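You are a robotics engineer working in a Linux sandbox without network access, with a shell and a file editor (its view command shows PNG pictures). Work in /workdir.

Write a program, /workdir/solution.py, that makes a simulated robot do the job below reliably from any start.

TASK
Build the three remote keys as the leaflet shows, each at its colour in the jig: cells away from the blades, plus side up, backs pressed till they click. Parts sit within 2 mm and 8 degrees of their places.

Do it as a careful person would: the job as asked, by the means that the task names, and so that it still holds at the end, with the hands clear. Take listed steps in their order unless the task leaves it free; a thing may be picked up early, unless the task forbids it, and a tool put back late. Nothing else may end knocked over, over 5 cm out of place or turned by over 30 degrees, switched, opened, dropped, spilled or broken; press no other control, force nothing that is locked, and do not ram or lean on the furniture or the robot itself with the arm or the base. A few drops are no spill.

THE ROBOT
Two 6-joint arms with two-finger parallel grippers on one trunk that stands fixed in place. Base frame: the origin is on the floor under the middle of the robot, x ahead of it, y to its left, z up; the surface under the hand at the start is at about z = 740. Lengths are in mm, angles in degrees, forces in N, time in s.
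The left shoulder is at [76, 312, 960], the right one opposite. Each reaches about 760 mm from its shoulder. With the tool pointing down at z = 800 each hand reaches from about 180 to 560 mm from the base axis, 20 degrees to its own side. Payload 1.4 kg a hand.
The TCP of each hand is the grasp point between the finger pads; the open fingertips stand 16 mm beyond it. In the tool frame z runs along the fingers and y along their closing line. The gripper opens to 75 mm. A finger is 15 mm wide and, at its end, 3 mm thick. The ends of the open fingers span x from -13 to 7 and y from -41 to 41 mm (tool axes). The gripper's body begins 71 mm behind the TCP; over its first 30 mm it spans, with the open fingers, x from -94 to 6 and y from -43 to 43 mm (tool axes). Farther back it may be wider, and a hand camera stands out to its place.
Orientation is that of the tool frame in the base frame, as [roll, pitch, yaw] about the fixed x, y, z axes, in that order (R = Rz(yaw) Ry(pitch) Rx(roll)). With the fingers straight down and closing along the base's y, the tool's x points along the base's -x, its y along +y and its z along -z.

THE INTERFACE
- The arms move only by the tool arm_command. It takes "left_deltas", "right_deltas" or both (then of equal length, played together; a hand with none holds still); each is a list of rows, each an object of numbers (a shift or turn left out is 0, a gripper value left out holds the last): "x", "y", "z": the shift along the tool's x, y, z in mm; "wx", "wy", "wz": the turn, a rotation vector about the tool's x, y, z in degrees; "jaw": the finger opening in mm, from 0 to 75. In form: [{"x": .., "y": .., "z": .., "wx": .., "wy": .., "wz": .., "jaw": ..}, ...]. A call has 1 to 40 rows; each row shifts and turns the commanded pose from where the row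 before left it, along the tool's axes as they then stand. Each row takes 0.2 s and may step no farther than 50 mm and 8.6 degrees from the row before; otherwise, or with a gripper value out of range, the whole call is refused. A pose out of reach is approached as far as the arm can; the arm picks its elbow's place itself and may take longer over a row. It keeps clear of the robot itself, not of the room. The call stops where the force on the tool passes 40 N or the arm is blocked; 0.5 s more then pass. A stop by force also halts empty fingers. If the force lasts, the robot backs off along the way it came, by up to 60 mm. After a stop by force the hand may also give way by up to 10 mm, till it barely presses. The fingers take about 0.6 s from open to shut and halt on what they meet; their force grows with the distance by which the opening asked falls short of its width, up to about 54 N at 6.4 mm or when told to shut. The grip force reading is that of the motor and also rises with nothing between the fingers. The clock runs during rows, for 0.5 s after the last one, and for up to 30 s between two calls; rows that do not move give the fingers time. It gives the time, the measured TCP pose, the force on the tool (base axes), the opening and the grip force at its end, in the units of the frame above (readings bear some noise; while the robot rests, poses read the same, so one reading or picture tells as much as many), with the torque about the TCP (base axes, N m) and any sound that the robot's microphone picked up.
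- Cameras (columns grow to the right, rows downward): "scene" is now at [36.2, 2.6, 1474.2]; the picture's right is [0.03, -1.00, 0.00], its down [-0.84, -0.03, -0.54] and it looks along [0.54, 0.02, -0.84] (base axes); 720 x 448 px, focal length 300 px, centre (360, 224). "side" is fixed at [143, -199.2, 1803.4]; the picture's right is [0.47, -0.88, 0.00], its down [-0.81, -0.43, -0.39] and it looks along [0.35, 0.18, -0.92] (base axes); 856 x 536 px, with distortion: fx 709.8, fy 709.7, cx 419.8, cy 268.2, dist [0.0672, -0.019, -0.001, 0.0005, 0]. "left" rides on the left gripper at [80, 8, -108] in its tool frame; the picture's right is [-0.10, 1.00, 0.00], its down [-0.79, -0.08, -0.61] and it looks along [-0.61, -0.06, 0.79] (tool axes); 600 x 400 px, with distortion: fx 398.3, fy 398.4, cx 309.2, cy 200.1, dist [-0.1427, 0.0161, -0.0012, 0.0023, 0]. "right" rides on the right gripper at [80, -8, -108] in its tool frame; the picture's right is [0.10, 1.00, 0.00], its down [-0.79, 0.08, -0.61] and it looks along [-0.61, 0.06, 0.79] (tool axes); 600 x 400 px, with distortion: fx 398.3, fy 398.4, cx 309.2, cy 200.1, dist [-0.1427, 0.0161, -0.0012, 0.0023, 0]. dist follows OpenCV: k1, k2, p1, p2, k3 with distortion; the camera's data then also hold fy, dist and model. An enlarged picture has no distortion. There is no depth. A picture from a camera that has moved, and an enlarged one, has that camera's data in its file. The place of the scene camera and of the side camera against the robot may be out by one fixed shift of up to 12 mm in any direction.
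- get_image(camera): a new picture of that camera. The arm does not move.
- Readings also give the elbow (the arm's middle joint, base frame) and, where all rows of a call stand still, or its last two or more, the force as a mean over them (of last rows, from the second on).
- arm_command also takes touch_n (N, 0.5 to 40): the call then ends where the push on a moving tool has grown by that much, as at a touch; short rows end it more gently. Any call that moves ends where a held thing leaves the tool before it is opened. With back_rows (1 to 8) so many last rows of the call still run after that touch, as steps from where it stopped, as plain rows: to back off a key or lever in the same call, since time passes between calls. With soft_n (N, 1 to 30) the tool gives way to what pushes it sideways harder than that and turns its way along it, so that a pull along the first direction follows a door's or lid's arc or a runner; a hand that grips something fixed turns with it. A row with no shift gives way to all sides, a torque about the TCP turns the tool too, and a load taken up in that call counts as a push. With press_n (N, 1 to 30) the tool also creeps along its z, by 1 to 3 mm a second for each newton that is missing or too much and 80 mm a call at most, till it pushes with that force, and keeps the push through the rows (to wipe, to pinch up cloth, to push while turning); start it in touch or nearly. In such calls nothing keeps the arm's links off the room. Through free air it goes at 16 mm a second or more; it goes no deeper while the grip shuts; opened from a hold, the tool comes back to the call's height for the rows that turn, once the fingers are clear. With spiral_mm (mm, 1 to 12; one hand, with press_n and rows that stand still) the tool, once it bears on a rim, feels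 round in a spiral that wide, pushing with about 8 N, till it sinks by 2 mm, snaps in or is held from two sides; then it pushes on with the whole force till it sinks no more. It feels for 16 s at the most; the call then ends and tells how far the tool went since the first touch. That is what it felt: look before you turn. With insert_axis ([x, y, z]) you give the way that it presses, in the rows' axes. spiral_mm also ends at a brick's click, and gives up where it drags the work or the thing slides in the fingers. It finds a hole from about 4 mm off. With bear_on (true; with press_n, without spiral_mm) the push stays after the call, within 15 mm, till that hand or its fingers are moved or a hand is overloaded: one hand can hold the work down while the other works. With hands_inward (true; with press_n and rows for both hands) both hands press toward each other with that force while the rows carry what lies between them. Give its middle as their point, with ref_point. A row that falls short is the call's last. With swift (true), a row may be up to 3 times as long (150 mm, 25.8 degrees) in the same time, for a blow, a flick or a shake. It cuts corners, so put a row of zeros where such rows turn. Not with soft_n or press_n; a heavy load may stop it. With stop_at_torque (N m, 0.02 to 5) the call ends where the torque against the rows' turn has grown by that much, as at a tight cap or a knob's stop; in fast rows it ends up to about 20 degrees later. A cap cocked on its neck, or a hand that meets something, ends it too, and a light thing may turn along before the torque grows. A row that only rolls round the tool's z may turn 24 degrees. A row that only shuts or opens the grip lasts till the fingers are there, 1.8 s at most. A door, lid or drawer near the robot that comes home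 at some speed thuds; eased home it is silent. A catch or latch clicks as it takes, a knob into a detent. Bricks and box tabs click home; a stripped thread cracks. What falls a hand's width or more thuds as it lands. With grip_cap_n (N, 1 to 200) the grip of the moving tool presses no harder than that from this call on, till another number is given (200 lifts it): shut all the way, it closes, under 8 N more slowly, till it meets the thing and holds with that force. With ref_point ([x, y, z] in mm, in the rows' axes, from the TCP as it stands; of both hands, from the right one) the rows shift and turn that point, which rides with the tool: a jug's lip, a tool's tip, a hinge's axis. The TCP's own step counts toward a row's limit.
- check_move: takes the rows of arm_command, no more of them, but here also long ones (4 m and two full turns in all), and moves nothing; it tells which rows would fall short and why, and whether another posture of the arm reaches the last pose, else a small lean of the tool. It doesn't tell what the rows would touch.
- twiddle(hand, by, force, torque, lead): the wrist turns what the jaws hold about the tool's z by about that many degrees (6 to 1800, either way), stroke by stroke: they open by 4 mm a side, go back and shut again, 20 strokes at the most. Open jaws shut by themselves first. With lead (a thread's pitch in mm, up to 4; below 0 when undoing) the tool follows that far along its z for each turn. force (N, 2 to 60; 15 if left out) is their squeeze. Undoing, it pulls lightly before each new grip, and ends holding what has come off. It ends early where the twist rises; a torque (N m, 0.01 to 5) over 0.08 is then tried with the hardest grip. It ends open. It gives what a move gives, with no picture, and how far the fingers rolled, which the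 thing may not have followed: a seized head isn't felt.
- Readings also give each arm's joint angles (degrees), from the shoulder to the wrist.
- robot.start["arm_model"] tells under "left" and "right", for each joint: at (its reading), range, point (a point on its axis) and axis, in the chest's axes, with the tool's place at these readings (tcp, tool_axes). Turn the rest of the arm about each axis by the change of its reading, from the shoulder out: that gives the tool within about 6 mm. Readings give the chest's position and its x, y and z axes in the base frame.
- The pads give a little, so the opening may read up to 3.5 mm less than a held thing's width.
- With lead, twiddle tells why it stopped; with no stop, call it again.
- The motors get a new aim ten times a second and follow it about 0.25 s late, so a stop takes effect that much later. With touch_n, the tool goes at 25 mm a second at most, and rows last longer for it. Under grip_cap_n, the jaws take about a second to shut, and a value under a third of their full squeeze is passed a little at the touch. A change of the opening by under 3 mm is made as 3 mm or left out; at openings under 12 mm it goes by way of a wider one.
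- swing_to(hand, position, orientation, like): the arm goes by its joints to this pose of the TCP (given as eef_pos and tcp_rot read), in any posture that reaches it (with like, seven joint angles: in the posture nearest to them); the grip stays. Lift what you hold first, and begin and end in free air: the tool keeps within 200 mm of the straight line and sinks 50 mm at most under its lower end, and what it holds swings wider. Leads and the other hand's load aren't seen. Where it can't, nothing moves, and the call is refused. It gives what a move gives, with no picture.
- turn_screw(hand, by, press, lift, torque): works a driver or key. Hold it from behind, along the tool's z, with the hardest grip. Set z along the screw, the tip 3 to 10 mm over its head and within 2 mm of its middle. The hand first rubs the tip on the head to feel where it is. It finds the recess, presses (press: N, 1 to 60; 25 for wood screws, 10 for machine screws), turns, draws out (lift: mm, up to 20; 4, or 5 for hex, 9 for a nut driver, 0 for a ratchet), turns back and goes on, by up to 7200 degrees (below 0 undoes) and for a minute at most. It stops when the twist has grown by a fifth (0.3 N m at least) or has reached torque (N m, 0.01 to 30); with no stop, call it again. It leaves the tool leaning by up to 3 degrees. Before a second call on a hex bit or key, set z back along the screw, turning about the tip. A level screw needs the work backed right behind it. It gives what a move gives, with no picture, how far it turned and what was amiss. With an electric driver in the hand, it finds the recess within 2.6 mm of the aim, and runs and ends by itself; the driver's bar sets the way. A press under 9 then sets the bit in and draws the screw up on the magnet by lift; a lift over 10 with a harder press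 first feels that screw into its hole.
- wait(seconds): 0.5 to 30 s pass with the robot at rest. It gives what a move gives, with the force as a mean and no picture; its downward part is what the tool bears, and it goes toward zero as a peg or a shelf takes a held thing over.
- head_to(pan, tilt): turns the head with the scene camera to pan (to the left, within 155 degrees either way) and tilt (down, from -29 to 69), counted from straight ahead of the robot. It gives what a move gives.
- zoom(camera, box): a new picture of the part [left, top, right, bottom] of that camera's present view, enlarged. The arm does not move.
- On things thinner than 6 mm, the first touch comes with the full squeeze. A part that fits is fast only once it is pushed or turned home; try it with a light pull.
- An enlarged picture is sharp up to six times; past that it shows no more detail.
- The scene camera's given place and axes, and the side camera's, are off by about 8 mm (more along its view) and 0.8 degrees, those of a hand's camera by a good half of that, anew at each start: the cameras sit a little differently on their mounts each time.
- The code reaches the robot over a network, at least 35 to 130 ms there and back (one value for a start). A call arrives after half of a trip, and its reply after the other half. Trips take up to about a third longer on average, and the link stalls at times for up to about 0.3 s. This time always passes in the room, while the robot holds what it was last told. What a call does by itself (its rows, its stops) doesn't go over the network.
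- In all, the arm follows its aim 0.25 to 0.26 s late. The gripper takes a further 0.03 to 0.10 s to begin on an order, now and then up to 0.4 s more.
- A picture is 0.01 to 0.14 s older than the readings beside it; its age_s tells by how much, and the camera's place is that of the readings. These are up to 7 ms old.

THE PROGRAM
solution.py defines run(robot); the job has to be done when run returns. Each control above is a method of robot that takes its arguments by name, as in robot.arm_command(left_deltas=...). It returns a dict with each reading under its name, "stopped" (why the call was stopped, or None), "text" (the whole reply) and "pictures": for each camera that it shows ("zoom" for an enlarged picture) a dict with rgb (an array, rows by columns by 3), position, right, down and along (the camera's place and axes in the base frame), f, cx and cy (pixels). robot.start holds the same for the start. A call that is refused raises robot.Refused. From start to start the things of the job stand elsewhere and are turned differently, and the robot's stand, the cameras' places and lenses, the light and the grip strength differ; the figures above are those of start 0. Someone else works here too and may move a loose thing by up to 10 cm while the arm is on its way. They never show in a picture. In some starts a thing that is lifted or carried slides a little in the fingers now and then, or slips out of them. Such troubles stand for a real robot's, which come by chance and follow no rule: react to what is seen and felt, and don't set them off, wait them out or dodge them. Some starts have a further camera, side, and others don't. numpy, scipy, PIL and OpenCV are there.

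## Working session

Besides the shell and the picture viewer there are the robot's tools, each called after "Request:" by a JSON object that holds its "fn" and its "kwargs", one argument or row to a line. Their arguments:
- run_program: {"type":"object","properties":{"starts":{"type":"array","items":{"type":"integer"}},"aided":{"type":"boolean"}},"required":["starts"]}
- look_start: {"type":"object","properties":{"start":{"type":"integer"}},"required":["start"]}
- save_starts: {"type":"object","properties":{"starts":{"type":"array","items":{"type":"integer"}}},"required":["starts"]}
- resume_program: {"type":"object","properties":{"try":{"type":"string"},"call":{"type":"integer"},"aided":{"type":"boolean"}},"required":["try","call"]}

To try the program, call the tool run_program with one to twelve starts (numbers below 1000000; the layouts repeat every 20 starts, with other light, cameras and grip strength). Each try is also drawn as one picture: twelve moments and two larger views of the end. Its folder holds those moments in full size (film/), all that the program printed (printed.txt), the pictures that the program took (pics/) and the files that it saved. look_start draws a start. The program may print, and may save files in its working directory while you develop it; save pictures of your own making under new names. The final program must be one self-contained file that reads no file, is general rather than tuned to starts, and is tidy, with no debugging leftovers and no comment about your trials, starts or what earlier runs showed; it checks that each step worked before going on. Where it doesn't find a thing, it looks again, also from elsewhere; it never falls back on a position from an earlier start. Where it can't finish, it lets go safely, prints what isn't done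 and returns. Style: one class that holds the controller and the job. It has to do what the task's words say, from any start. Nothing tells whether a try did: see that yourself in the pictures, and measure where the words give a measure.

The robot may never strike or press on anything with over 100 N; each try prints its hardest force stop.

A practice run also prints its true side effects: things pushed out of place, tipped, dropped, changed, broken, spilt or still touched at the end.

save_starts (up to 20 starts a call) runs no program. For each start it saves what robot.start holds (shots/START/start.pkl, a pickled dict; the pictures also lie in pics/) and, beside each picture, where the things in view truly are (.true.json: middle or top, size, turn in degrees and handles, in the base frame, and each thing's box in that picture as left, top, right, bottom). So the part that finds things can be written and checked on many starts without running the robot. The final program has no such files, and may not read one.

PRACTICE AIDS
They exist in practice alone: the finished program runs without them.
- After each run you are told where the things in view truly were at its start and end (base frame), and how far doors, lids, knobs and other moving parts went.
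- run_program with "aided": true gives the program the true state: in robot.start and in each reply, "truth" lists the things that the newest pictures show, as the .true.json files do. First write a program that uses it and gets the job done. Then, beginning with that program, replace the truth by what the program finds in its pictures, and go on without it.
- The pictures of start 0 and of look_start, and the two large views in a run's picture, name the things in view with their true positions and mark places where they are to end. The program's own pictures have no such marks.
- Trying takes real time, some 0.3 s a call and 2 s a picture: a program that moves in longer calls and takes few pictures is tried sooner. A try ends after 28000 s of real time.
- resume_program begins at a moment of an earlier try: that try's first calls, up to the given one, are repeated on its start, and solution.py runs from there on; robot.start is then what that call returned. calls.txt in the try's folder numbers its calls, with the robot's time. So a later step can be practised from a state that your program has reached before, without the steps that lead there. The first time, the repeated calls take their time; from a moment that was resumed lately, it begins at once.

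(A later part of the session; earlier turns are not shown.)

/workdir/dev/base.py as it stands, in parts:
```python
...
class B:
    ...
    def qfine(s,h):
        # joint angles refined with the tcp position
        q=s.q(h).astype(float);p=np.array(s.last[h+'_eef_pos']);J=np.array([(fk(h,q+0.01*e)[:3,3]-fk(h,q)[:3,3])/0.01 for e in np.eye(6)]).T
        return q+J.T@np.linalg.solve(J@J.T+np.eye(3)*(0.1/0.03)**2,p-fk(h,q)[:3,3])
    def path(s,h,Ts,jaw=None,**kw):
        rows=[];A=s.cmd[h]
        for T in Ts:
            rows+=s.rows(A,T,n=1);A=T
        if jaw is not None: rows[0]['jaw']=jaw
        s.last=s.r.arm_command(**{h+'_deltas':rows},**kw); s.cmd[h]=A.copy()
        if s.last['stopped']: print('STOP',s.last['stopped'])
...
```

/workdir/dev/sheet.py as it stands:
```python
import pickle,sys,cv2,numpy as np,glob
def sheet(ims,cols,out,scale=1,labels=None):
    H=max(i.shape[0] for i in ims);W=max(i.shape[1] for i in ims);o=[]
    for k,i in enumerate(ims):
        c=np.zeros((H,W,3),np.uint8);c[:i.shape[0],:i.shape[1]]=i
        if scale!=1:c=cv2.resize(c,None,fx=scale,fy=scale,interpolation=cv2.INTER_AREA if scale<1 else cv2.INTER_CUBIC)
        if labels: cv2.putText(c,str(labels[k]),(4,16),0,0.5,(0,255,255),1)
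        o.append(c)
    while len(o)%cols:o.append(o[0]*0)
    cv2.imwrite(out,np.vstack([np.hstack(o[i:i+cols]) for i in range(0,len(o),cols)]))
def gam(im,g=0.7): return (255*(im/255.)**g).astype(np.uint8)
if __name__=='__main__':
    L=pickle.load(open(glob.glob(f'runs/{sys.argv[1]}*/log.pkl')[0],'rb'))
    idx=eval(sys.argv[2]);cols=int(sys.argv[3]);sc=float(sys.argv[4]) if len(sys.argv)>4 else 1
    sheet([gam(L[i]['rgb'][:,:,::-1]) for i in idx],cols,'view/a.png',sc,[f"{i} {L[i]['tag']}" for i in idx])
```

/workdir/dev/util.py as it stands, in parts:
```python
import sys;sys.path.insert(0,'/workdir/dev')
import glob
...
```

View /workdir/view/a.png

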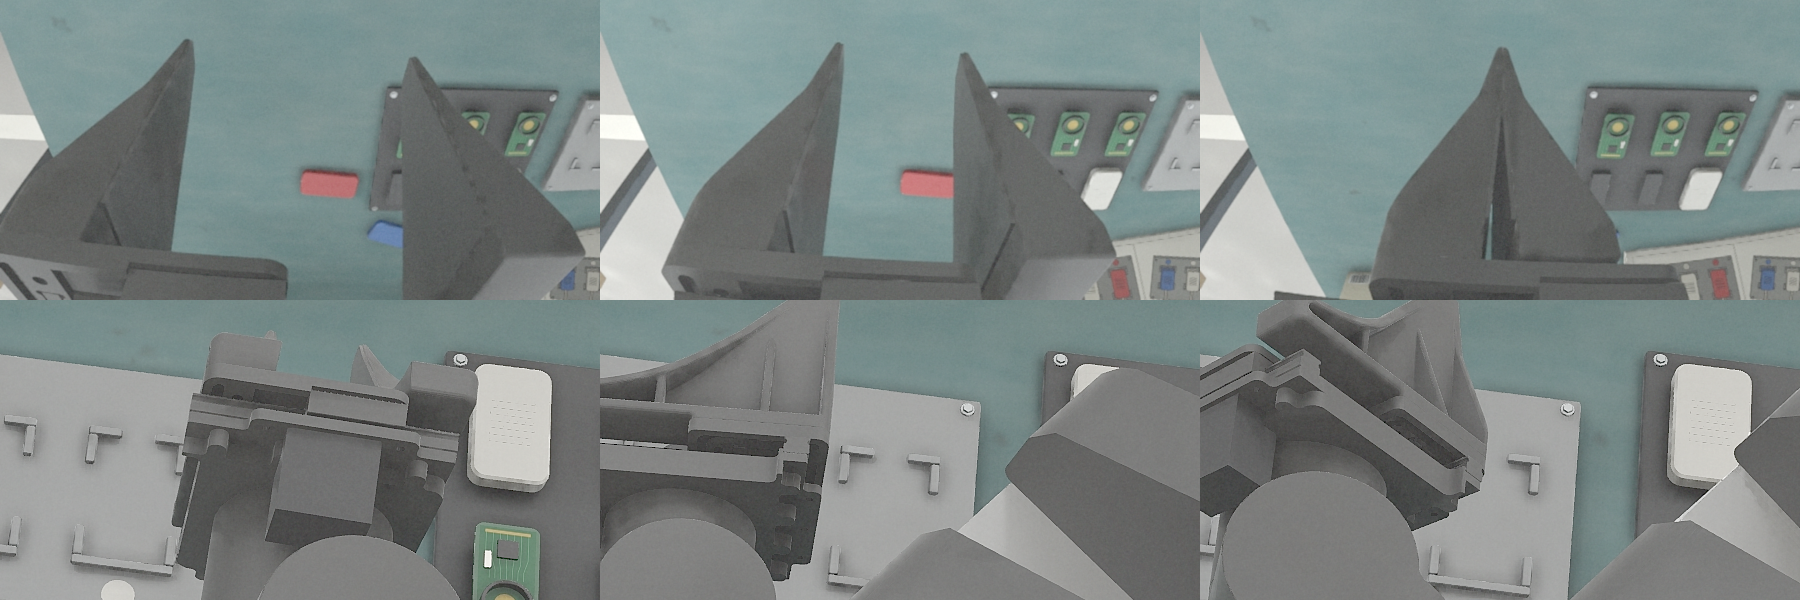

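```bash
mkdir -p /workdir/src && cd /workdir && cat > src/a_geometry.py <<'E'
"""Builds three remote keys in their jig: shells, boards, cells, then backs pressed till they click.

Everything is located by fitting edge models of the parts to the pictures. The head camera gives the
layout; the hand cameras give the exact places, the hold on a part, and the error of the arm's own
readings. Units are mm, degrees and N; poses are 4x4 matrices.
"""
from types import SimpleNamespace

import cv2
import numpy as np
from numpy.linalg import inv, norm
from scipy.spatial import ConvexHull
from scipy.spatial.transform import Rotation

# ---------------------------------------------------------------- poses and the arm

MIRROR = {"right": 1, "left": -1}
JOINT_RANGE = np.array([[-148, 173], [-88, 118], [2, 175], [-88, 88], [2, 178], [-118, 118]])


def frame(x=0.0, y=0.0, z=0.0, roll=0.0, pitch=0.0, yaw=0.0):
    angles = np.radians([roll, pitch, yaw])
    (cr, cp, cy), (sr, sp, sy) = np.cos(angles), np.sin(angles)
    return np.array([[cy * cp, cy * sp * sr - sy * cr, cy * sp * cr + sy * sr, x],
                     [sy * cp, sy * sp * sr + cy * cr, sy * sp * cr - cy * sr, y],
                     [-sp, cp * sr, cp * cr, z],
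                     [0, 0, 0, 1]])


def twist(vector):
    """Pose (or poses) from a shift and a rotation vector."""
    vector = np.asarray(vector, float)
    pose = np.tile(np.eye(4), vector.shape[:-1] + (1, 1))
    pose[..., :3, :3] = Rotation.from_rotvec(vector[..., 3:], degrees=True).as_matrix()
    pose[..., :3, 3] = vector[..., :3]
    return pose


def offset(a, b):
    """Shift and rotation vector that lead from pose a to pose b, in the axes of a."""
    step = inv(a) @ b
    return np.r_[step[:3, 3], Rotation.from_matrix(step[:3, :3]).as_rotvec(degrees=True)]


def apply(pose, points):
    return points @ np.swapaxes(pose[..., :3, :3], -1, -2) + pose[..., None, :3, 3]


def heading(pose):
    return np.degrees(np.arctan2(pose[1, 0] - pose[0, 1], pose[0, 0] + pose[1, 1]))


def slope(pose):
    return np.degrees(np.arccos(np.clip(pose[2, 2], -1, 1)))


def forward(hand, q):
    """Pose of the TCP at the six joint angles q."""
    m = MIRROR[hand]
    return (frame(60, -300 * m, 960, yaw=m * q[0]) @ frame(20, pitch=q[1]) @ frame(z=264, pitch=q[2])
            @ frame(-60, 0, 245, pitch=q[3]) @ frame(z=74, roll=m * q[4])
            @ frame(roll=-90 * m, pitch=q[5]) @ frame(44, 0, 166.3))


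def inverse(hand, pose):
    """Joint angles for a pose of the TCP, or None where it is out of reach."""
    m = MIRROR[hand]
    wrist = (pose @ [-44, 0, -166.3, 1])[:3] - [60, -300 * m, 960]
    swing = np.degrees(np.arctan2(wrist[1], wrist[0]))
    local = frame(yaw=-swing) @ pose
    pitch = np.degrees(np.arctan2(local[0, 2], local[2, 2])) % 360
    side = np.degrees(np.arccos(np.clip(m * local[1, 2], -1, 1)))
    rest = frame(roll=m * side, pitch=pitch).T @ local @ frame(roll=90 * m)
    out = norm(wrist[:2]) - 20 - 74 * np.sin(np.radians(pitch))
    up = wrist[2] - 74 * np.cos(np.radians(pitch))
    upper, lower = 264, np.hypot(60, 245)
    cosine = (out ** 2 + up ** 2 - upper ** 2 - lower ** 2) / (2 * upper * lower)
    if abs(cosine) > 0.997:
        return None
    bend = np.arccos(cosine)
    shoulder = np.degrees(np.arctan2(out, up) - np.arctan2(lower * np.sin(bend), upper + lower * cosine))
    elbow = np.degrees(bend + np.arctan2(60, 245))
    q = np.array([m * swing, shoulder, elbow, pitch - shoulder - elbow, side,
                  np.degrees(np.arctan2(rest[0, 2], rest[0, 0]))])
    return q if np.all((q > JOINT_RANGE[:, 0] + 2) & (q < JOINT_RANGE[:, 1] - 2)) else None


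def jacobian(hand, q):
    """Shift and turn of the tool, in its own axes, for one degree of each joint."""
    pose = forward(hand, q)
    return np.array([offset(pose, forward(hand, q + 0.01 * e)) / 0.01 for e in np.eye(6)]).T


E
cat > src/b_models.py <<'E'
# ---------------------------------------------------------------- shapes
# A part's frame lies in the middle of its underside, with x toward the blade. A shape is a set of
# edge samples (point, tangent, colour step, visibility rule) and a set of convex solids.

TABLE, TRAY_TOP, JIG_TOP, POST_TOP = 740.0, 746.0, 752.0, 755.0
NEST_PITCH, DOT_X, HOLDER_X = 75.0, -52.0, -14.0
SHELL_FLOOR, SHELL_RIM, BOARD_TOP, HOLDER_RIM, CELL_TOP, BACK_TOP = 2.4, 8.0, 2.9, 7.0, 3.2, 9.0
COLOURS = ("red", "white", "blue")
TINT = {"red": (1, -0.5, -0.5), "blue": (-0.7, -0.3, 1), "white": (1, 1, 1), "green": (-0.4, 1, -0.6),
        "gold": (0.9, 0.3, -0.6), "black": (-0.3, -1, -0.3), "jig": (1, -0.2, -0.2), "tray": (0.3, -1, -1)}
ALWAYS, FAR_SIDE, NEAR_SIDE = 0, -1, 1


def edge(point, tangent, tint, rule=ALWAYS, either=False):
    """One sample. Its tint grows toward the left of the tangent, or either way."""
    return np.r_[point, tangent / norm(tangent), TINT[tint] / norm(TINT[tint]), rule, either]


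def outline(length, width, radius, z, tint, at=(0, 0), rule=ALWAYS, hole=False, either=False, step=3.5):
    """Samples round a level rectangle with rounded corners."""
    samples = []
    for k, (a, b) in enumerate(((length, width), (width, length)) * 2):
        side = frame(*at, z, yaw=90 * k)
        straight, bends = int((b - 2 * radius) / step), int(np.ceil(1.57 * radius / step))
        spots = [frame(a / 2, (b - 2 * radius) * ((i + 0.5) / straight - 0.5)) for i in range(straight)]
        spots += [frame(a / 2 - radius, b / 2 - radius, yaw=90 * (i + 0.5) / bends) @ frame(radius)
                  for i in range(bends)]
        for spot in spots:
            spot = side @ spot
            samples.append(edge(spot[:3, 3], spot[:3, 1] * (-1 if hole else 1), tint, rule, either))
    return samples


def circle(radius, z, tint, **options):
    return outline(2 * radius, 2 * radius, radius, z, tint, **{"step": 2.5, **options})


def prism(length, width, radius, bottom, top, at=(0, 0), yaw=0.0):
    """The ten bounding planes of an upright block with rounded corners."""
    angle = np.radians(np.arange(0, 360, 45))
    c, s = np.cos(angle), np.sin(angle)
    reach = (length / 2 - radius) * abs(c) + (width / 2 - radius) * abs(s) + radius
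    planes = np.r_[np.c_[c, s, 0 * c, -reach], [[0, 0, 1, -top], [0, 0, -1, bottom]]]
    return planes @ inv(frame(*at, yaw=yaw))


def shape(edges, solids, size=None):
    return SimpleNamespace(edges=np.array(edges), solids=np.array(solids), size=size)


def plate(length, width, thickness, tint, x=0.0):
    edges = outline(length, width, 0, -0.5, tint, (x, 0), FAR_SIDE, step=9)
    for a in (1, -1):
        for b in (1, -1):
            edges += circle(3.5, 1.1, "white", at=(x + a * (length / 2 - 6.4), b * (width / 2 - 6.4)), step=3)
    return edges, [prism(length, width, 0, -thickness, -0.5, (x, 0))]


def jig_shape(colours):
    edges, solids = plate(141, 235, JIG_TOP - TABLE, "jig", 7)
    for y, colour in zip((NEST_PITCH, 0, -NEST_PITCH), colours):
        edges += circle(8, 0, colour or "white", at=(DOT_X, y), either=not colour)
        bars = [(15.4, 3.8, a * 26.3, b * 22.1) for a in (1, -1) for b in (1, -1)]
        bars += [(3.8, 15.2, 37.1, 16.3), (3.8, 15.2, 37.1, -16.3), (3.8, 47.9, -37.1, 0)]
        for length, width, a, b in bars:
            edges += outline(length, width, 0, 3.1, "white", (a, y + b), step=5)
            solids.append(prism(length, width, 0, 0, 3.1, (a, y + b)))
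    return shape(edges, solids)


def tray_shape(posts):
    edges, solids = plate(189, 189, TRAY_TOP - TABLE, "tray")
    solids += [prism(length, width, radius, 0, POST_TOP - TRAY_TOP, (x, y))
               for x, length, width, radius in posts for y in (-64, 0, 64)]
    return shape(edges, solids)


def shell_shape(colour):
    edges = (outline(68, 38, 7.2, SHELL_RIM, colour, rule=FAR_SIDE)
             + outline(68, 38, 7.2, 0, colour, rule=NEAR_SIDE)
             + outline(68, 38, 7.2, SHELL_RIM, "white", rule=NEAR_SIDE)
             + outline(62, 32, 4.2, SHELL_RIM, "white", hole=True)
             + outline(39, 8, 0, 5, "white", (54.5, 0), either=True, step=9))
    for x in (-16, 0, 16):
        edges += outline(10.5, 18.5, 0, SHELL_FLOOR, colour, (x, 0), hole=True, step=5)
    solids = [prism(68, 38, 7.2, 0, SHELL_FLOOR - 0.4), prism(40, 8, 0, 3, 5, (54, 0))]
    for sign in (1, -1):
        solids += [prism(58, 3, 0, 0, SHELL_RIM, (0, 17.5 * sign)), prism(3, 28, 0, 0, SHELL_RIM, (32.5 * sign, 0))]
    return shape(edges, solids, (68, 38, 7.2, SHELL_RIM))


def board_shape():
    at = (HOLDER_X, 0)
    edges = (outline(61, 30.8, 4.4, BOARD_TOP, "green", rule=FAR_SIDE)
             + outline(61, 30.8, 4.4, BOARD_TOP - 1.2, "green", rule=NEAR_SIDE)
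             + circle(5.65, BOARD_TOP, "gold", at=at, step=2)
             + outline(1.7, 21.7, 0, BOARD_TOP, "gold", (26.2, 0))
             + outline(10, 10, 0, 4, "black", (16, 0), FAR_SIDE)
             + circle(12.5, HOLDER_RIM, "black", at=at, rule=FAR_SIDE)
             + circle(12.5, BOARD_TOP, "black", at=at, rule=NEAR_SIDE)
             + circle(10.45, HOLDER_RIM, "black", at=at, rule=FAR_SIDE, hole=True)
             + circle(10.45, BOARD_TOP, "black", at=at, rule=NEAR_SIDE, hole=True))
    solids = [prism(61, 30.8, 4.4, 0, BOARD_TOP)]
    for yaw in range(0, 360, 45):
        solids.append(prism(2, 8, 0, 0, HOLDER_RIM, (frame(*at, yaw=yaw) @ frame(11.3))[:2, 3], yaw))
    return shape(edges, solids, (61, 30.8, 4.4, HOLDER_RIM))


def cell_shape():
    return shape(circle(10, CELL_TOP, "white", step=1.6), [prism(19, 19, 9.5, 0, CELL_TOP)], (20, 20, 10, CELL_TOP))


def back_shape(colour):
    edges = (outline(68, 38, 7, BACK_TOP - 1, colour, rule=FAR_SIDE)
             + outline(68, 38, 7, 0, colour, rule=NEAR_SIDE)
             + outline(66, 36, 6, BACK_TOP, "white", rule=NEAR_SIDE))
    return shape(edges, [prism(68, 38, 7.5, 0, BACK_TOP - 1)], (68, 38, 7, BACK_TOP))


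def hull(corners):
    """The bounding planes of some points, repeated to a common number."""
    return np.resize(np.unique(ConvexHull(corners).equations.round(6), axis=0), (10, 4))


FINGER_OUTLINE = np.array([[-26.5, 0, -12], [-16.5, 0, 3.4], [-3.2, 0, 16], [7, 0, 16], [7.4, 2.1, 15.4],
                           [7.4, 6.8, -10.8], [7.4, 19, -40]])
FINGER_PIECES = ([(x, y, z) for z, back, thick in ((16, -3.2, 2.2), (-11, -27, 7)) for x in (7.4, back)
                  for y in (0, thick)],
                 [(x, y, z) for z, back, thick in ((-11, -27, 7), (-66, -70, 31)) for x in (7.4, back)
                  for y in (0, thick)])


def gripper_shape(opening):
    """Both fingers and the gripper's body, in the tool's frame."""
    edges, solids = [], [prism(104, 150, 0, -101, -61, (-42, 0))]
    for sign in (1, -1):
        solids += [hull((np.array(piece) + [0, opening / 2, 0]) * [1, sign, 1]) for piece in FINGER_PIECES]
        line = (FINGER_OUTLINE + [0, opening / 2, 0]) * [1, sign, 1]
        for a, b in zip(line, line[1:]):
            edges += [edge(a + t * (b - a), (a - b) * sign, "black") for t in np.linspace(0.2, 0.8, 5)]
    return shape(edges, solids)


def depth_inside(thing, points):
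    """How deep each point lies in the thing's solids; below 0 it is outside by about that much."""
    local = np.c_[apply(inv(thing.pose), points), np.ones(len(points))]
    return -(thing.shape.solids @ local.T).max(1).min(0)


E
cat > src/c_vision.py <<'E'
# ---------------------------------------------------------------- fitting shapes to pictures

def camera_pose(picture):
    u, _, v = np.linalg.svd(np.array([picture["right"], picture["down"], picture["along"]]).T)
    pose = frame(*picture["position"])
    pose[:3, :3] = u @ v
    return pose


def make_view(picture, camera):
    image = cv2.GaussianBlur(np.asarray(picture["rgb"], np.float32), (0, 0), 0.7)
    image *= 75 / max(np.median(image[::8, ::8]), 20) if False else 1
    return SimpleNamespace(image=image, camera=camera, gradients={}, dist=picture.get("dist"),
                           focal=np.float32([picture["f"], picture.get("fy", picture["f"])]),
                           centre=np.float32([picture["cx"], picture["cy"]]) - 0.5,
                           size=np.array(image.shape[1::-1]))


def project(view, points):
    """Pixels of points that are given in the camera's frame."""
    flat = np.clip(points[..., :2] / np.maximum(points[..., 2:], 1), -1.3, 1.3)
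    if view.dist is not None:
        k1, k2, p1, p2, k3 = view.dist
        x, y = flat[..., 0], flat[..., 1]
        r = x * x + y * y
        radial = 1 + r * (k1 + r * (k2 + r * k3))
        flat = np.stack([x * radial + 2 * p1 * x * y + p2 * (r + 2 * x * x),
                         y * radial + 2 * p2 * x * y + p1 * (r + 2 * y * y)], -1)
    return flat * view.focal + view.centre


def project_edges(view, pose, edges):
    """Pixels and outward normals of the samples, at a pose (or poses) in the camera's frame."""
    pixels = project(view, apply(pose, edges[:, :3]))
    along = project(view, apply(pose, edges[:, :3] + edges[:, 3:6])) - pixels
    along /= np.sqrt(along[..., :1] ** 2 + along[..., 1:] ** 2) + 1e-6
    return pixels, np.stack([-along[..., 1], along[..., 0]], -1)


def sample(view, pixels):
    pixels = pixels.astype(np.float32)
    return cv2.remap(view.image, pixels[..., 0], pixels[..., 1], cv2.INTER_LINEAR, borderMode=cv2.BORDER_REPLICATE)


def facing(edges, eye):
    """Which samples their rule lets be seen from the eye (or eyes), given in the shape's frame."""
    ray = eye[..., None, :] - edges[:, :3]
    cosine = (ray[..., 0] * edges[:, 4] - ray[..., 1] * edges[:, 3]) / norm(ray, axis=-1)
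    return (edges[:, 9] == ALWAYS) | (edges[:, 9] * cosine > 0)


def hides(thing, eye, points, margin):
    """Which points the thing, grown by the margin, hides from the eye."""
    back = inv(thing.pose)
    a = (thing.shape.solids @ (back @ np.r_[eye, 1]) - margin)[..., None].astype(np.float32)
    b = (thing.shape.solids @ np.c_[apply(back, points), np.ones(len(points))].T - margin).astype(np.float32)
    t = a / np.where(a == b, np.float32(1e-6), a - b)
    enter, leave = np.where(a >= b, t, 0).max(1), np.where(a < b, t, 1).min(1)
    return (np.maximum(enter, 0) < np.minimum(leave, 1)).any(0)


def seen_edges(view, thing, others):
    """The samples of a thing that should show in the view."""
    eye, edges = view.camera[:3, 3], thing.shape.edges
    pixels = project(view, apply(inv(view.camera) @ thing.pose, edges[:, :3]))
    edges = edges[facing(edges, (inv(thing.pose) @ view.camera)[:3, 3])
                  & np.all((pixels > 3) & (pixels < view.size - 4), 1)]
    for other in others:
        if len(edges) and other is not thing:
            edges = edges[~hides(other, eye, apply(thing.pose, edges[:, :3]), 0.1)]
    return edges[~hides(thing, eye, apply(thing.pose, edges[:, :3]), -0.7)]


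def edge_gaps(view, pixels, normals, edges, reach):
    """Way in pixels from each sample to the picture's best edge along its normal, and that edge's step."""
    ways = np.arange(-reach - 1, reach + 1.01, 0.5)
    line = pixels[:, None] + ways[:, None] * normals[:, None]
    along = (normals[:, ::-1] * [1, -1])[:, None]
    colours = np.mean([sample(view, line + k * along) for k in (-1.5, 0, 1.5)], 0)
    values = (colours * edges[:, None, 6:9]).sum(2)
    steps, ways = values[:, :-2] - values[:, 2:], ways[1:-1]
    steps = np.where(edges[:, 10:] > 0, abs(steps), steps)
    before, peak, after = steps[:, :-2], steps[:, 1:-1], steps[:, 2:]
    merit = np.where((peak >= before) & (peak >= after), np.sqrt(np.maximum(peak - 2, 0)), 0)
    merit *= np.exp(-0.7 * (ways[1:-1] / reach) ** 2)
    best = np.arange(len(pixels)), merit.argmax(1)
    bend = np.minimum(before[best] - 2 * peak[best] + after[best], -1e-6)
    gaps = ways[1:-1][best[1]] + 0.25 * np.clip((before[best] - after[best]) / bend, -1, 1)
    return gaps, np.where(merit[best] > 0, peak[best], 0)


def agreement(view, thing, others, tolerance=0.8):
    """Share of the thing's samples that lie on an edge of the picture, and how many are in sight."""
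    edges = seen_edges(view, thing, others)
    if len(edges) < 10:
        return 0.0, len(edges)
    gaps, steps = edge_gaps(view, *project_edges(view, inv(view.camera) @ thing.pose, edges), edges, 2)
    return float(np.mean(np.minimum(steps / 4, 1) / (1 + (gaps / tolerance) ** 4))), len(edges)


def refine(view, things, spreads, others, anchor=None, camera_spread=None, reaches=(6, 4, 3, 2, 2)):
    """Moves the things, and the camera about the anchor pose, onto the picture's edges.

    A spread is a square root of the covariance that is allowed. Returns the information that the
    picture gave about the anchor.
    """
    anchor = view.camera if anchor is None else anchor
    mount = inv(anchor) @ view.camera
    roots = [np.zeros((6, 6)) if camera_spread is None else camera_spread] + [np.diag(s) for s in spreads]
    starts, state = [thing.pose for thing in things], np.zeros((len(roots), 6))

    def rates(slopes, points, pose):
        local = slopes @ pose[:3, :3]
        return np.c_[local, np.radians(np.cross(apply(inv(pose), points), local))]

    for turn, reach in enumerate(reaches):
        if turn in (0, 2):
            seen = [seen_edges(view, thing, others) for thing in things]
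        rows, gaps, trust = [np.zeros((0, state.size))], [[]], [[]]
        for i, (thing, edges) in enumerate(zip(things, seen), 1):
            if len(edges):
                pose = inv(view.camera) @ thing.pose
                points, (pixels, normals) = apply(pose, edges[:, :3]), project_edges(view, pose, edges)
                slopes = np.stack([((project(view, points + 0.1 * e) - pixels) * normals).sum(1) / 0.1
                                   for e in np.eye(3)], 1)
                block = np.zeros((len(edges), state.size))
                block[:, :6] = -rates(slopes, points, inv(mount)) @ roots[0]
                block[:, 6 * i:6 * i + 6] = rates(slopes, points, pose) @ roots[i]
                gap, step = edge_gaps(view, pixels, normals, edges, reach)
                rows.append(block)
                gaps.append(gap)
                trust.append(np.minimum(step / 10, 1))
        rows, gaps, trust = np.concatenate(rows), np.concatenate(gaps), np.concatenate(trust)
        change = np.zeros(state.size)
        for scale in (0.6 * reach, 0.35 * reach, 0.2 * reach):
            weighted = rows.T * (trust / (1 + ((gaps - rows @ change) / scale) ** 2))
            normal = weighted @ rows + np.eye(state.size)
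            change = np.linalg.solve(normal, weighted @ gaps - state.ravel())
        state += change.reshape(-1, 6)
        view.camera = anchor @ twist(roots[0] @ state[0]) @ mount
        for thing, start, root, value in zip(things, starts, roots[1:], state[1:]):
            thing.pose = start @ twist(root @ value)
    unit = np.linalg.pinv(roots[0])
    return unit.T @ (inv(inv(normal)[:6, :6]) - np.eye(6)) @ unit


def gradient_map(view, level):
    """Colour gradients of the picture, made smaller by the given factor."""
    if level not in view.gradients:
        image = cv2.resize(view.image, None, fx=1 / level, fy=1 / level, interpolation=cv2.INTER_AREA)
        image = cv2.GaussianBlur(image, (0, 0), 1.0)
        pair = np.stack([cv2.Sobel(image, -1, 1, 0), cv2.Sobel(image, -1, 0, 1)], 2) / 8
        view.gradients[level] = np.pad(pair, ((1, 1), (1, 1), (0, 0), (0, 0)))
    return view.gradients[level]


def best_guesses(view, edges, poses, level, count, samples=60):
    """Indices of the few different poses (in the camera's frame) at which the edges match best."""
    edges = edges[np.unique(np.linspace(0, len(edges) - 1, samples).astype(int))].astype(np.float32)
    gradients, scores = gradient_map(view, level), []
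    for batch in np.array_split(poses.astype(np.float32), len(poses) // 1000 + 1):
        pixels, normals = project_edges(view, batch, edges)
        cells = np.clip((pixels + 0.5) / level + 1, 0, np.array(gradients.shape[1::-1]) - 1).astype(int)
        rise = np.einsum("nmdc,mc->nmd", gradients[cells[..., 1], cells[..., 0]], edges[:, 6:9])
        match = -(rise * normals).sum(2) / np.sqrt((rise ** 2).sum(2) + 4)
        match = np.where(edges[:, 10] > 0, abs(match), np.maximum(match, -0.5)) ** 3
        shown = facing(edges, inv(batch)[:, :3, 3])
        scores.append((match * shown).sum(1) / np.maximum(shown.sum(1), 1))
    order = np.argsort(-np.concatenate(scores))[:40 * count]
    pixels, chosen = project(view, apply(poses[order], edges[:, :3])), []
    for i in range(len(order)):
        if len(chosen) < count and all(abs(pixels[i] - pixels[k]).max() > 2 * level for k in chosen):
            chosen.append(i)
    return order[chosen]


def match(view, thing, others, poses, spread, level, count=5, merit=None):
    """Puts the thing at the best fit that begins at one of the poses, and returns its agreement."""
    results = []
    for i in best_guesses(view, thing.shape.edges, inv(view.camera) @ poses, level, count):
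        thing.pose = poses[i]
        refine(view, [thing], [spread], others, reaches=(3 * level, 2 * level, level + 2, 3, 2, 2))
        share = agreement(view, thing, others)[0]
        results.append((share + (merit(thing) if merit else 0), share, thing.pose))
    _, share, thing.pose = max(results, key=lambda result: result[0])
    return share


def blobs(view, tint, size, count):
    """Places on the work top where a patch of about that size stands out most by the tint."""
    x, y = np.meshgrid(np.arange(240, 840, 2.0), np.arange(-720, 620, 2.0))
    pixels = project(view, apply(inv(view.camera), np.stack([x, y, 0 * x + POST_TOP], -1)))
    inside = np.all((pixels > 0) & (pixels < view.size - 1), -1).astype(np.float32)
    values = sample(view, pixels) @ np.float32(TINT[tint] / norm(TINT[tint]))

    def mean(width):
        return cv2.GaussianBlur(values * inside, (0, 0), width) / (cv2.GaussianBlur(inside, (0, 0), width) + 1e-6)

    contrast = (mean(size / 6) - mean(size / 2.5)) * inside
    peaks = (contrast == cv2.dilate(contrast, np.ones((9, 9)))) & (contrast > 2)
    return np.c_[x[peaks], y[peaks]][np.argsort(-contrast[peaks])[:count]]


E
cat > dev/lib.py <<'E'
import sys,glob,pickle,time,json
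sys.path.insert(0,'/workdir/dev')
from sheet import sheet,gam
for _f in sorted(glob.glob('/workdir/src/[a-y]_*.py')): exec(compile(open(_f).read(),_f,'exec'))
np.set_printoptions(precision=2,suppress=True,linewidth=170)
NS=SimpleNamespace
def load(n,f='log.pkl'): return pickle.load(open(sorted(glob.glob(f'/workdir/runs/{n}*/{f}'),key=len)[0],'rb'))
def overlay(view,things,others=None,sc=1,box=None,g=.7):
    im=gam(np.clip(view.image[:,:,::-1],0,255),g);o=np.zeros(2)
    if box is not None:
        box=[int(max(b,0)) for b in box];im=im[box[1]:box[3],box[0]:box[2]];o=np.array(box[:2])
    im=cv2.resize(im,None,fx=sc,fy=sc,interpolation=cv2.INTER_CUBIC)
    for t in things:
        e=seen_edges(view,t,things if others is None else others)
        if not len(e):continue
        u,n=project_edges(view,inv(view.camera)@t.pose,e);gp,s=edge_gaps(view,u,n,e,2)
        for a,b,k in zip((u-o+.5)*sc-.5,n,(abs(gp)<.8)&(s>3)):
            d=b[::-1]*[1,-1]*(1+sc*.7);cv2.line(im,tuple(((a-d)*16).astype(int)),tuple(((a+d)*16).astype(int)),(0,255,255) if k else (255,0,255),1,cv2.LINE_AA,4)
    return im
def around(view,t,r,sc,things=None,others=None):
    u=project(view,apply(inv(view.camera)@t.pose,np.array([[0,0,4.]])))[0];return overlay(view,[t] if things is None else things,others,sc,[u[0]-r,u[1]-r,u[0]+r,u[1]+r])
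def p6(T): return np.r_[T[:3,3],Rotation.from_matrix(T[:3,:3]).as_euler('xyz',degrees=True)]
E
cat > dev/t1.py <<'E'
from lib import *
rng=np.random.default_rng(0);ims=[];X={'left':[],'right':[]}
for r in sorted(glob.glob('runs/009*')+glob.glob('runs/010*')):
    L=pickle.load(open(r+'/log.pkl','rb'))
    for h in('right','left'):
        o=[]
        for p in L:
            if p['cam']==h and p['tag'].startswith('cal'):
                rd=p['read'];tool=frame(*rd[h+'_eef_pos'],*rd[h+'_tcp_rot'])
                v=make_view(p,inv(tool)@camera_pose(p));g=NS(shape=gripper_shape(rd[h+'_opening']),pose=np.eye(4));sp=np.array([5,5,5,.3,.3,.3])
                q=match(v,g,[],twist(rng.normal(size=(4000,6))*[5,5,5,0,0,0]),sp,2);o.append((q,offset(np.eye(4),g.pose)))
                if len(ims)<4:ims.append(overlay(v,[g],sc=2,box=[80,110,540,300]))
        print(r[-8:],h[0],'%.2f %.2f'%(o[0][0],o[1][0]),o[0][1],(o[1][1]-o[0][1])[:3],np.median(v.image));X[h].append(o[0][1])
for h in X:print(np.mean(X[h],0),np.std(X[h],0))
sheet(ims,2,'view/a.png')
E
python3 dev/t1.py
```

```text
9_start5 r 0.87 0.80 [-2.48 -0.11 -6.59 -0.09 -0.15  0.03] [ 1.75  0.04 -2.7 ] 63.535027
9_start5 l 0.87 0.81 [ 2.7  -0.39 -2.78  0.   -0.16  0.01] [ 2.08  0.01 -3.  ] 60.91545
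9_start6 r 0.79 0.81 [-5.74  2.53 -1.88  0.06 -0.19 -0.07] [ 0.69 -0.06 -0.84] 58.51031
9_start6 l 0.89 0.84 [-3.88  0.28  7.41 -0.22 -0.1   0.23] [ 1.09  0.17 -1.79] 60.217957
_start10 r 0.87 0.76 [ 5.78 -6.69 -1.09  0.27 -0.2  -0.17] [ 1.32  0.11 -2.69] 58.698357
_start10 l 0.78 0.72 [ 1.    4.52 -3.92 -0.24 -0.22  0.15] [ 1.41 -0.08 -2.37] 67.0474
_start11 r 0.89 0.74 [-13.79  -2.74   0.65   0.32  -0.13  -0.11] [ 3.07 -0.35 -4.67] 73.02288
_start11 l 0.86 0.81 [ 3.1   2.52 -8.   -0.18 -0.05  0.04] [ 1.56 -0.09 -2.68] 68.69867
_start12 r 0.89 0.78 [-4.96 -3.29  4.75 -0.09 -0.05  0.16] [ 1.81 -0.05 -3.59] 81.10106
_start12 l 0.87 0.81 [-4.05  2.55  4.93 -0.21  0.09  0.27] [ 2.33  0.45 -2.95] 78.44235
_start19 r 0.85 0.71 [-4.84 -7.05 -1.77 -0.03 -0.28  0.01] [ 2.25  0.07 -4.03] 69.883316
_start19 l 0.91 0.91 [-2.    1.16 10.48 -0.13  0.04  0.1 ] [ 1.46  0.1  -2.5 ] 66.37468
0_start3 r 0.81 0.73 [ 7.95  2.83 -9.69 -0.2  -0.3   0.09] [ 1.7  -0.47 -3.38] 62.48532
0_start3 l 0.87 0.81 [-6.19 -0.71  2.24 -0.11 -0.01 -0.04] [ 1.41  0.11 -2.03] 77.46594
0_start7 r 0.88 0.79 [ 1.07 -0.13 -7.65 -0.17 -0.11  0.17] [ 0.8  -0.24 -1.97] 58.67167
0_start7 l 0.86 0.78 [-8.58  3.33  7.19 -0.15 -0.06  0.16] [ 1.06  0.39 -2.19] 64.82927
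[-2.24  1.66  2.2  -0.15 -0.06  0.11] [3.96 1.75 6.07 0.07 0.1  0.1 ]
[-2.13 -1.83 -2.91  0.01 -0.18  0.01] [6.51 3.54 4.46 0.18 0.08 0.12]
```

View /workdir/view/a.png

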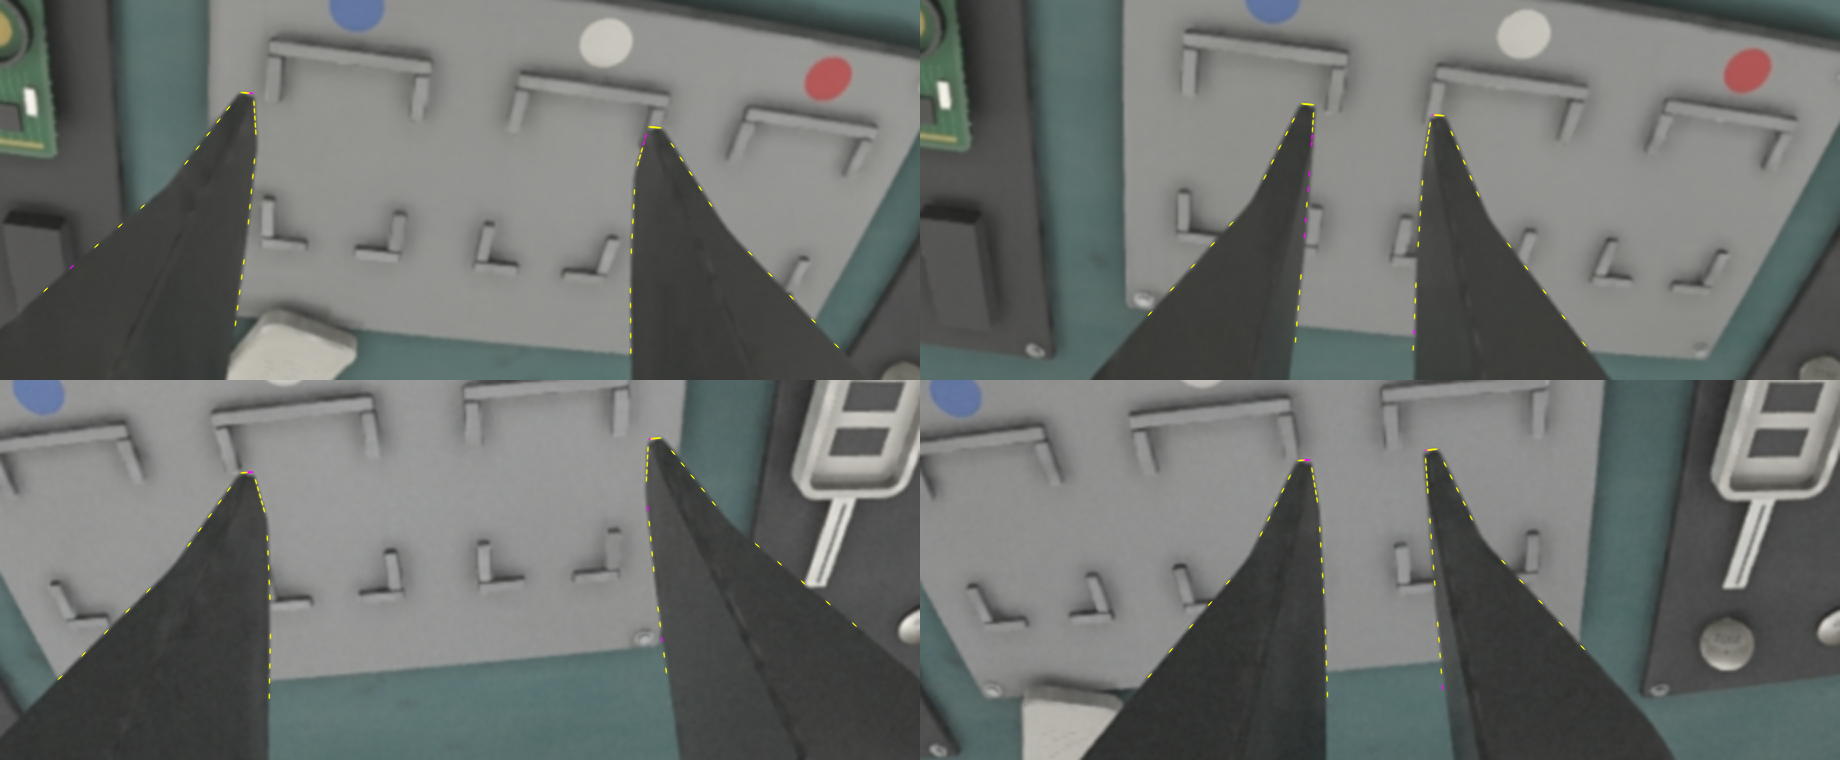

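```bash
cd /workdir && cat > dev/t2.py <<'E'
from lib import *
import lib
from scipy.optimize import least_squares
rng=np.random.default_rng(0);C=[]
for r in sorted(glob.glob('runs/009*')+glob.glob('runs/010*')):
    L=pickle.load(open(r+'/log.pkl','rb'))
    for h in('right','left'):
        V=[]
        for p in L:
            if p['cam']==h and (p['tag'].startswith('cal')):
                rd=p['read'];tool=frame(*rd[h+'_eef_pos'],*rd[h+'_tcp_rot']);V.append((make_view(p,V[0][0].camera if V else inv(tool)@camera_pose(p)),rd[h+'_opening']))
        g=NS(shape=gripper_shape(V[0][1]),pose=np.eye(4));match(V[0][0],g,[],twist(rng.normal(size=(4000,6))*[6,6,6,0,0,0]),np.array([6,6,6,.3,.3,.3]),2)
        C.append([V,offset(np.eye(4),g.pose)])
print([v[1] for v in C[0][0]],[v[1] for v in C[1][0]])
F0=FINGER_OUTLINE.copy();F=F0.copy()
def pts(F,o): return np.concatenate([[a+t*(b-a) for t in np.linspace(.2,.8,5)] for s in(1,-1) for line in [(F+[0,o/2,0])*[1,s,1]] for a,b in zip(line,line[1:])])
for it in range(4):
    lib.FINGER_OUTLINE=F;obs=[]
    for ci,(V,x) in enumerate(C):
        for v,o in V:
            e=gripper_shape(o).edges;u,n=project_edges(v,inv(v.camera)@twist(x),e);g,s=edge_gaps(v,u,n,e,2.5);obs.append((ci,v,o,u+g[:,None]*n,n,np.minimum(s/10,1)))
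    S=np.full(F.shape,1.);S[3,[0,2]]=.001;S[2,2]=.001;S[-1,2]=.001;S[0,2]=.001
    def f(z):
        G=z[:21].reshape(7,3);X=z[21:].reshape(-1,6);P={o:pts(G,o) for o in {b[2] for b in obs}};T=twist(X)
        return np.concatenate([((project(v,apply(inv(v.camera)@T[ci],P[o]))-u)*n).sum(1)*w for ci,v,o,u,n,w in obs]+[((G-F0)/S).ravel()*.3,X[:,3:].ravel()*.5])
    r=least_squares(f,np.r_[F.ravel(),np.concatenate([c[1] for c in C])],loss='soft_l1',f_scale=.3,max_nfev=8,x_scale='jac');F=r.x[:21].reshape(7,3)
    for c,x in zip(C,r.x[21:].reshape(-1,6)):c[1]=x
    print(np.median(abs(r.fun)))
print(F.round(2).tolist());X=np.array([c[1] for c in C]);print(X.mean(0),X.std(0))
E
python3 dev/t2.py
```

```text
[70.0, 20.2] [70.0, 19.6]
0.1464994684810531
0.11060467000737667
0.09636092573902902
0.09518121098611225
[[-28.5, 0.87, -12.0], [-15.54, -0.02, 2.02], [-3.37, 0.05, 16.0], [7.0, 0.1, 16.0], [7.61, 2.71, 16.18], [7.73, 7.53, -11.41], [8.09, 19.25, -40.0]]
[-3.26 -0.07  0.41 -0.09 -0.01  0.13] [5.42 3.32 5.93 0.25 0.35 0.33]
```

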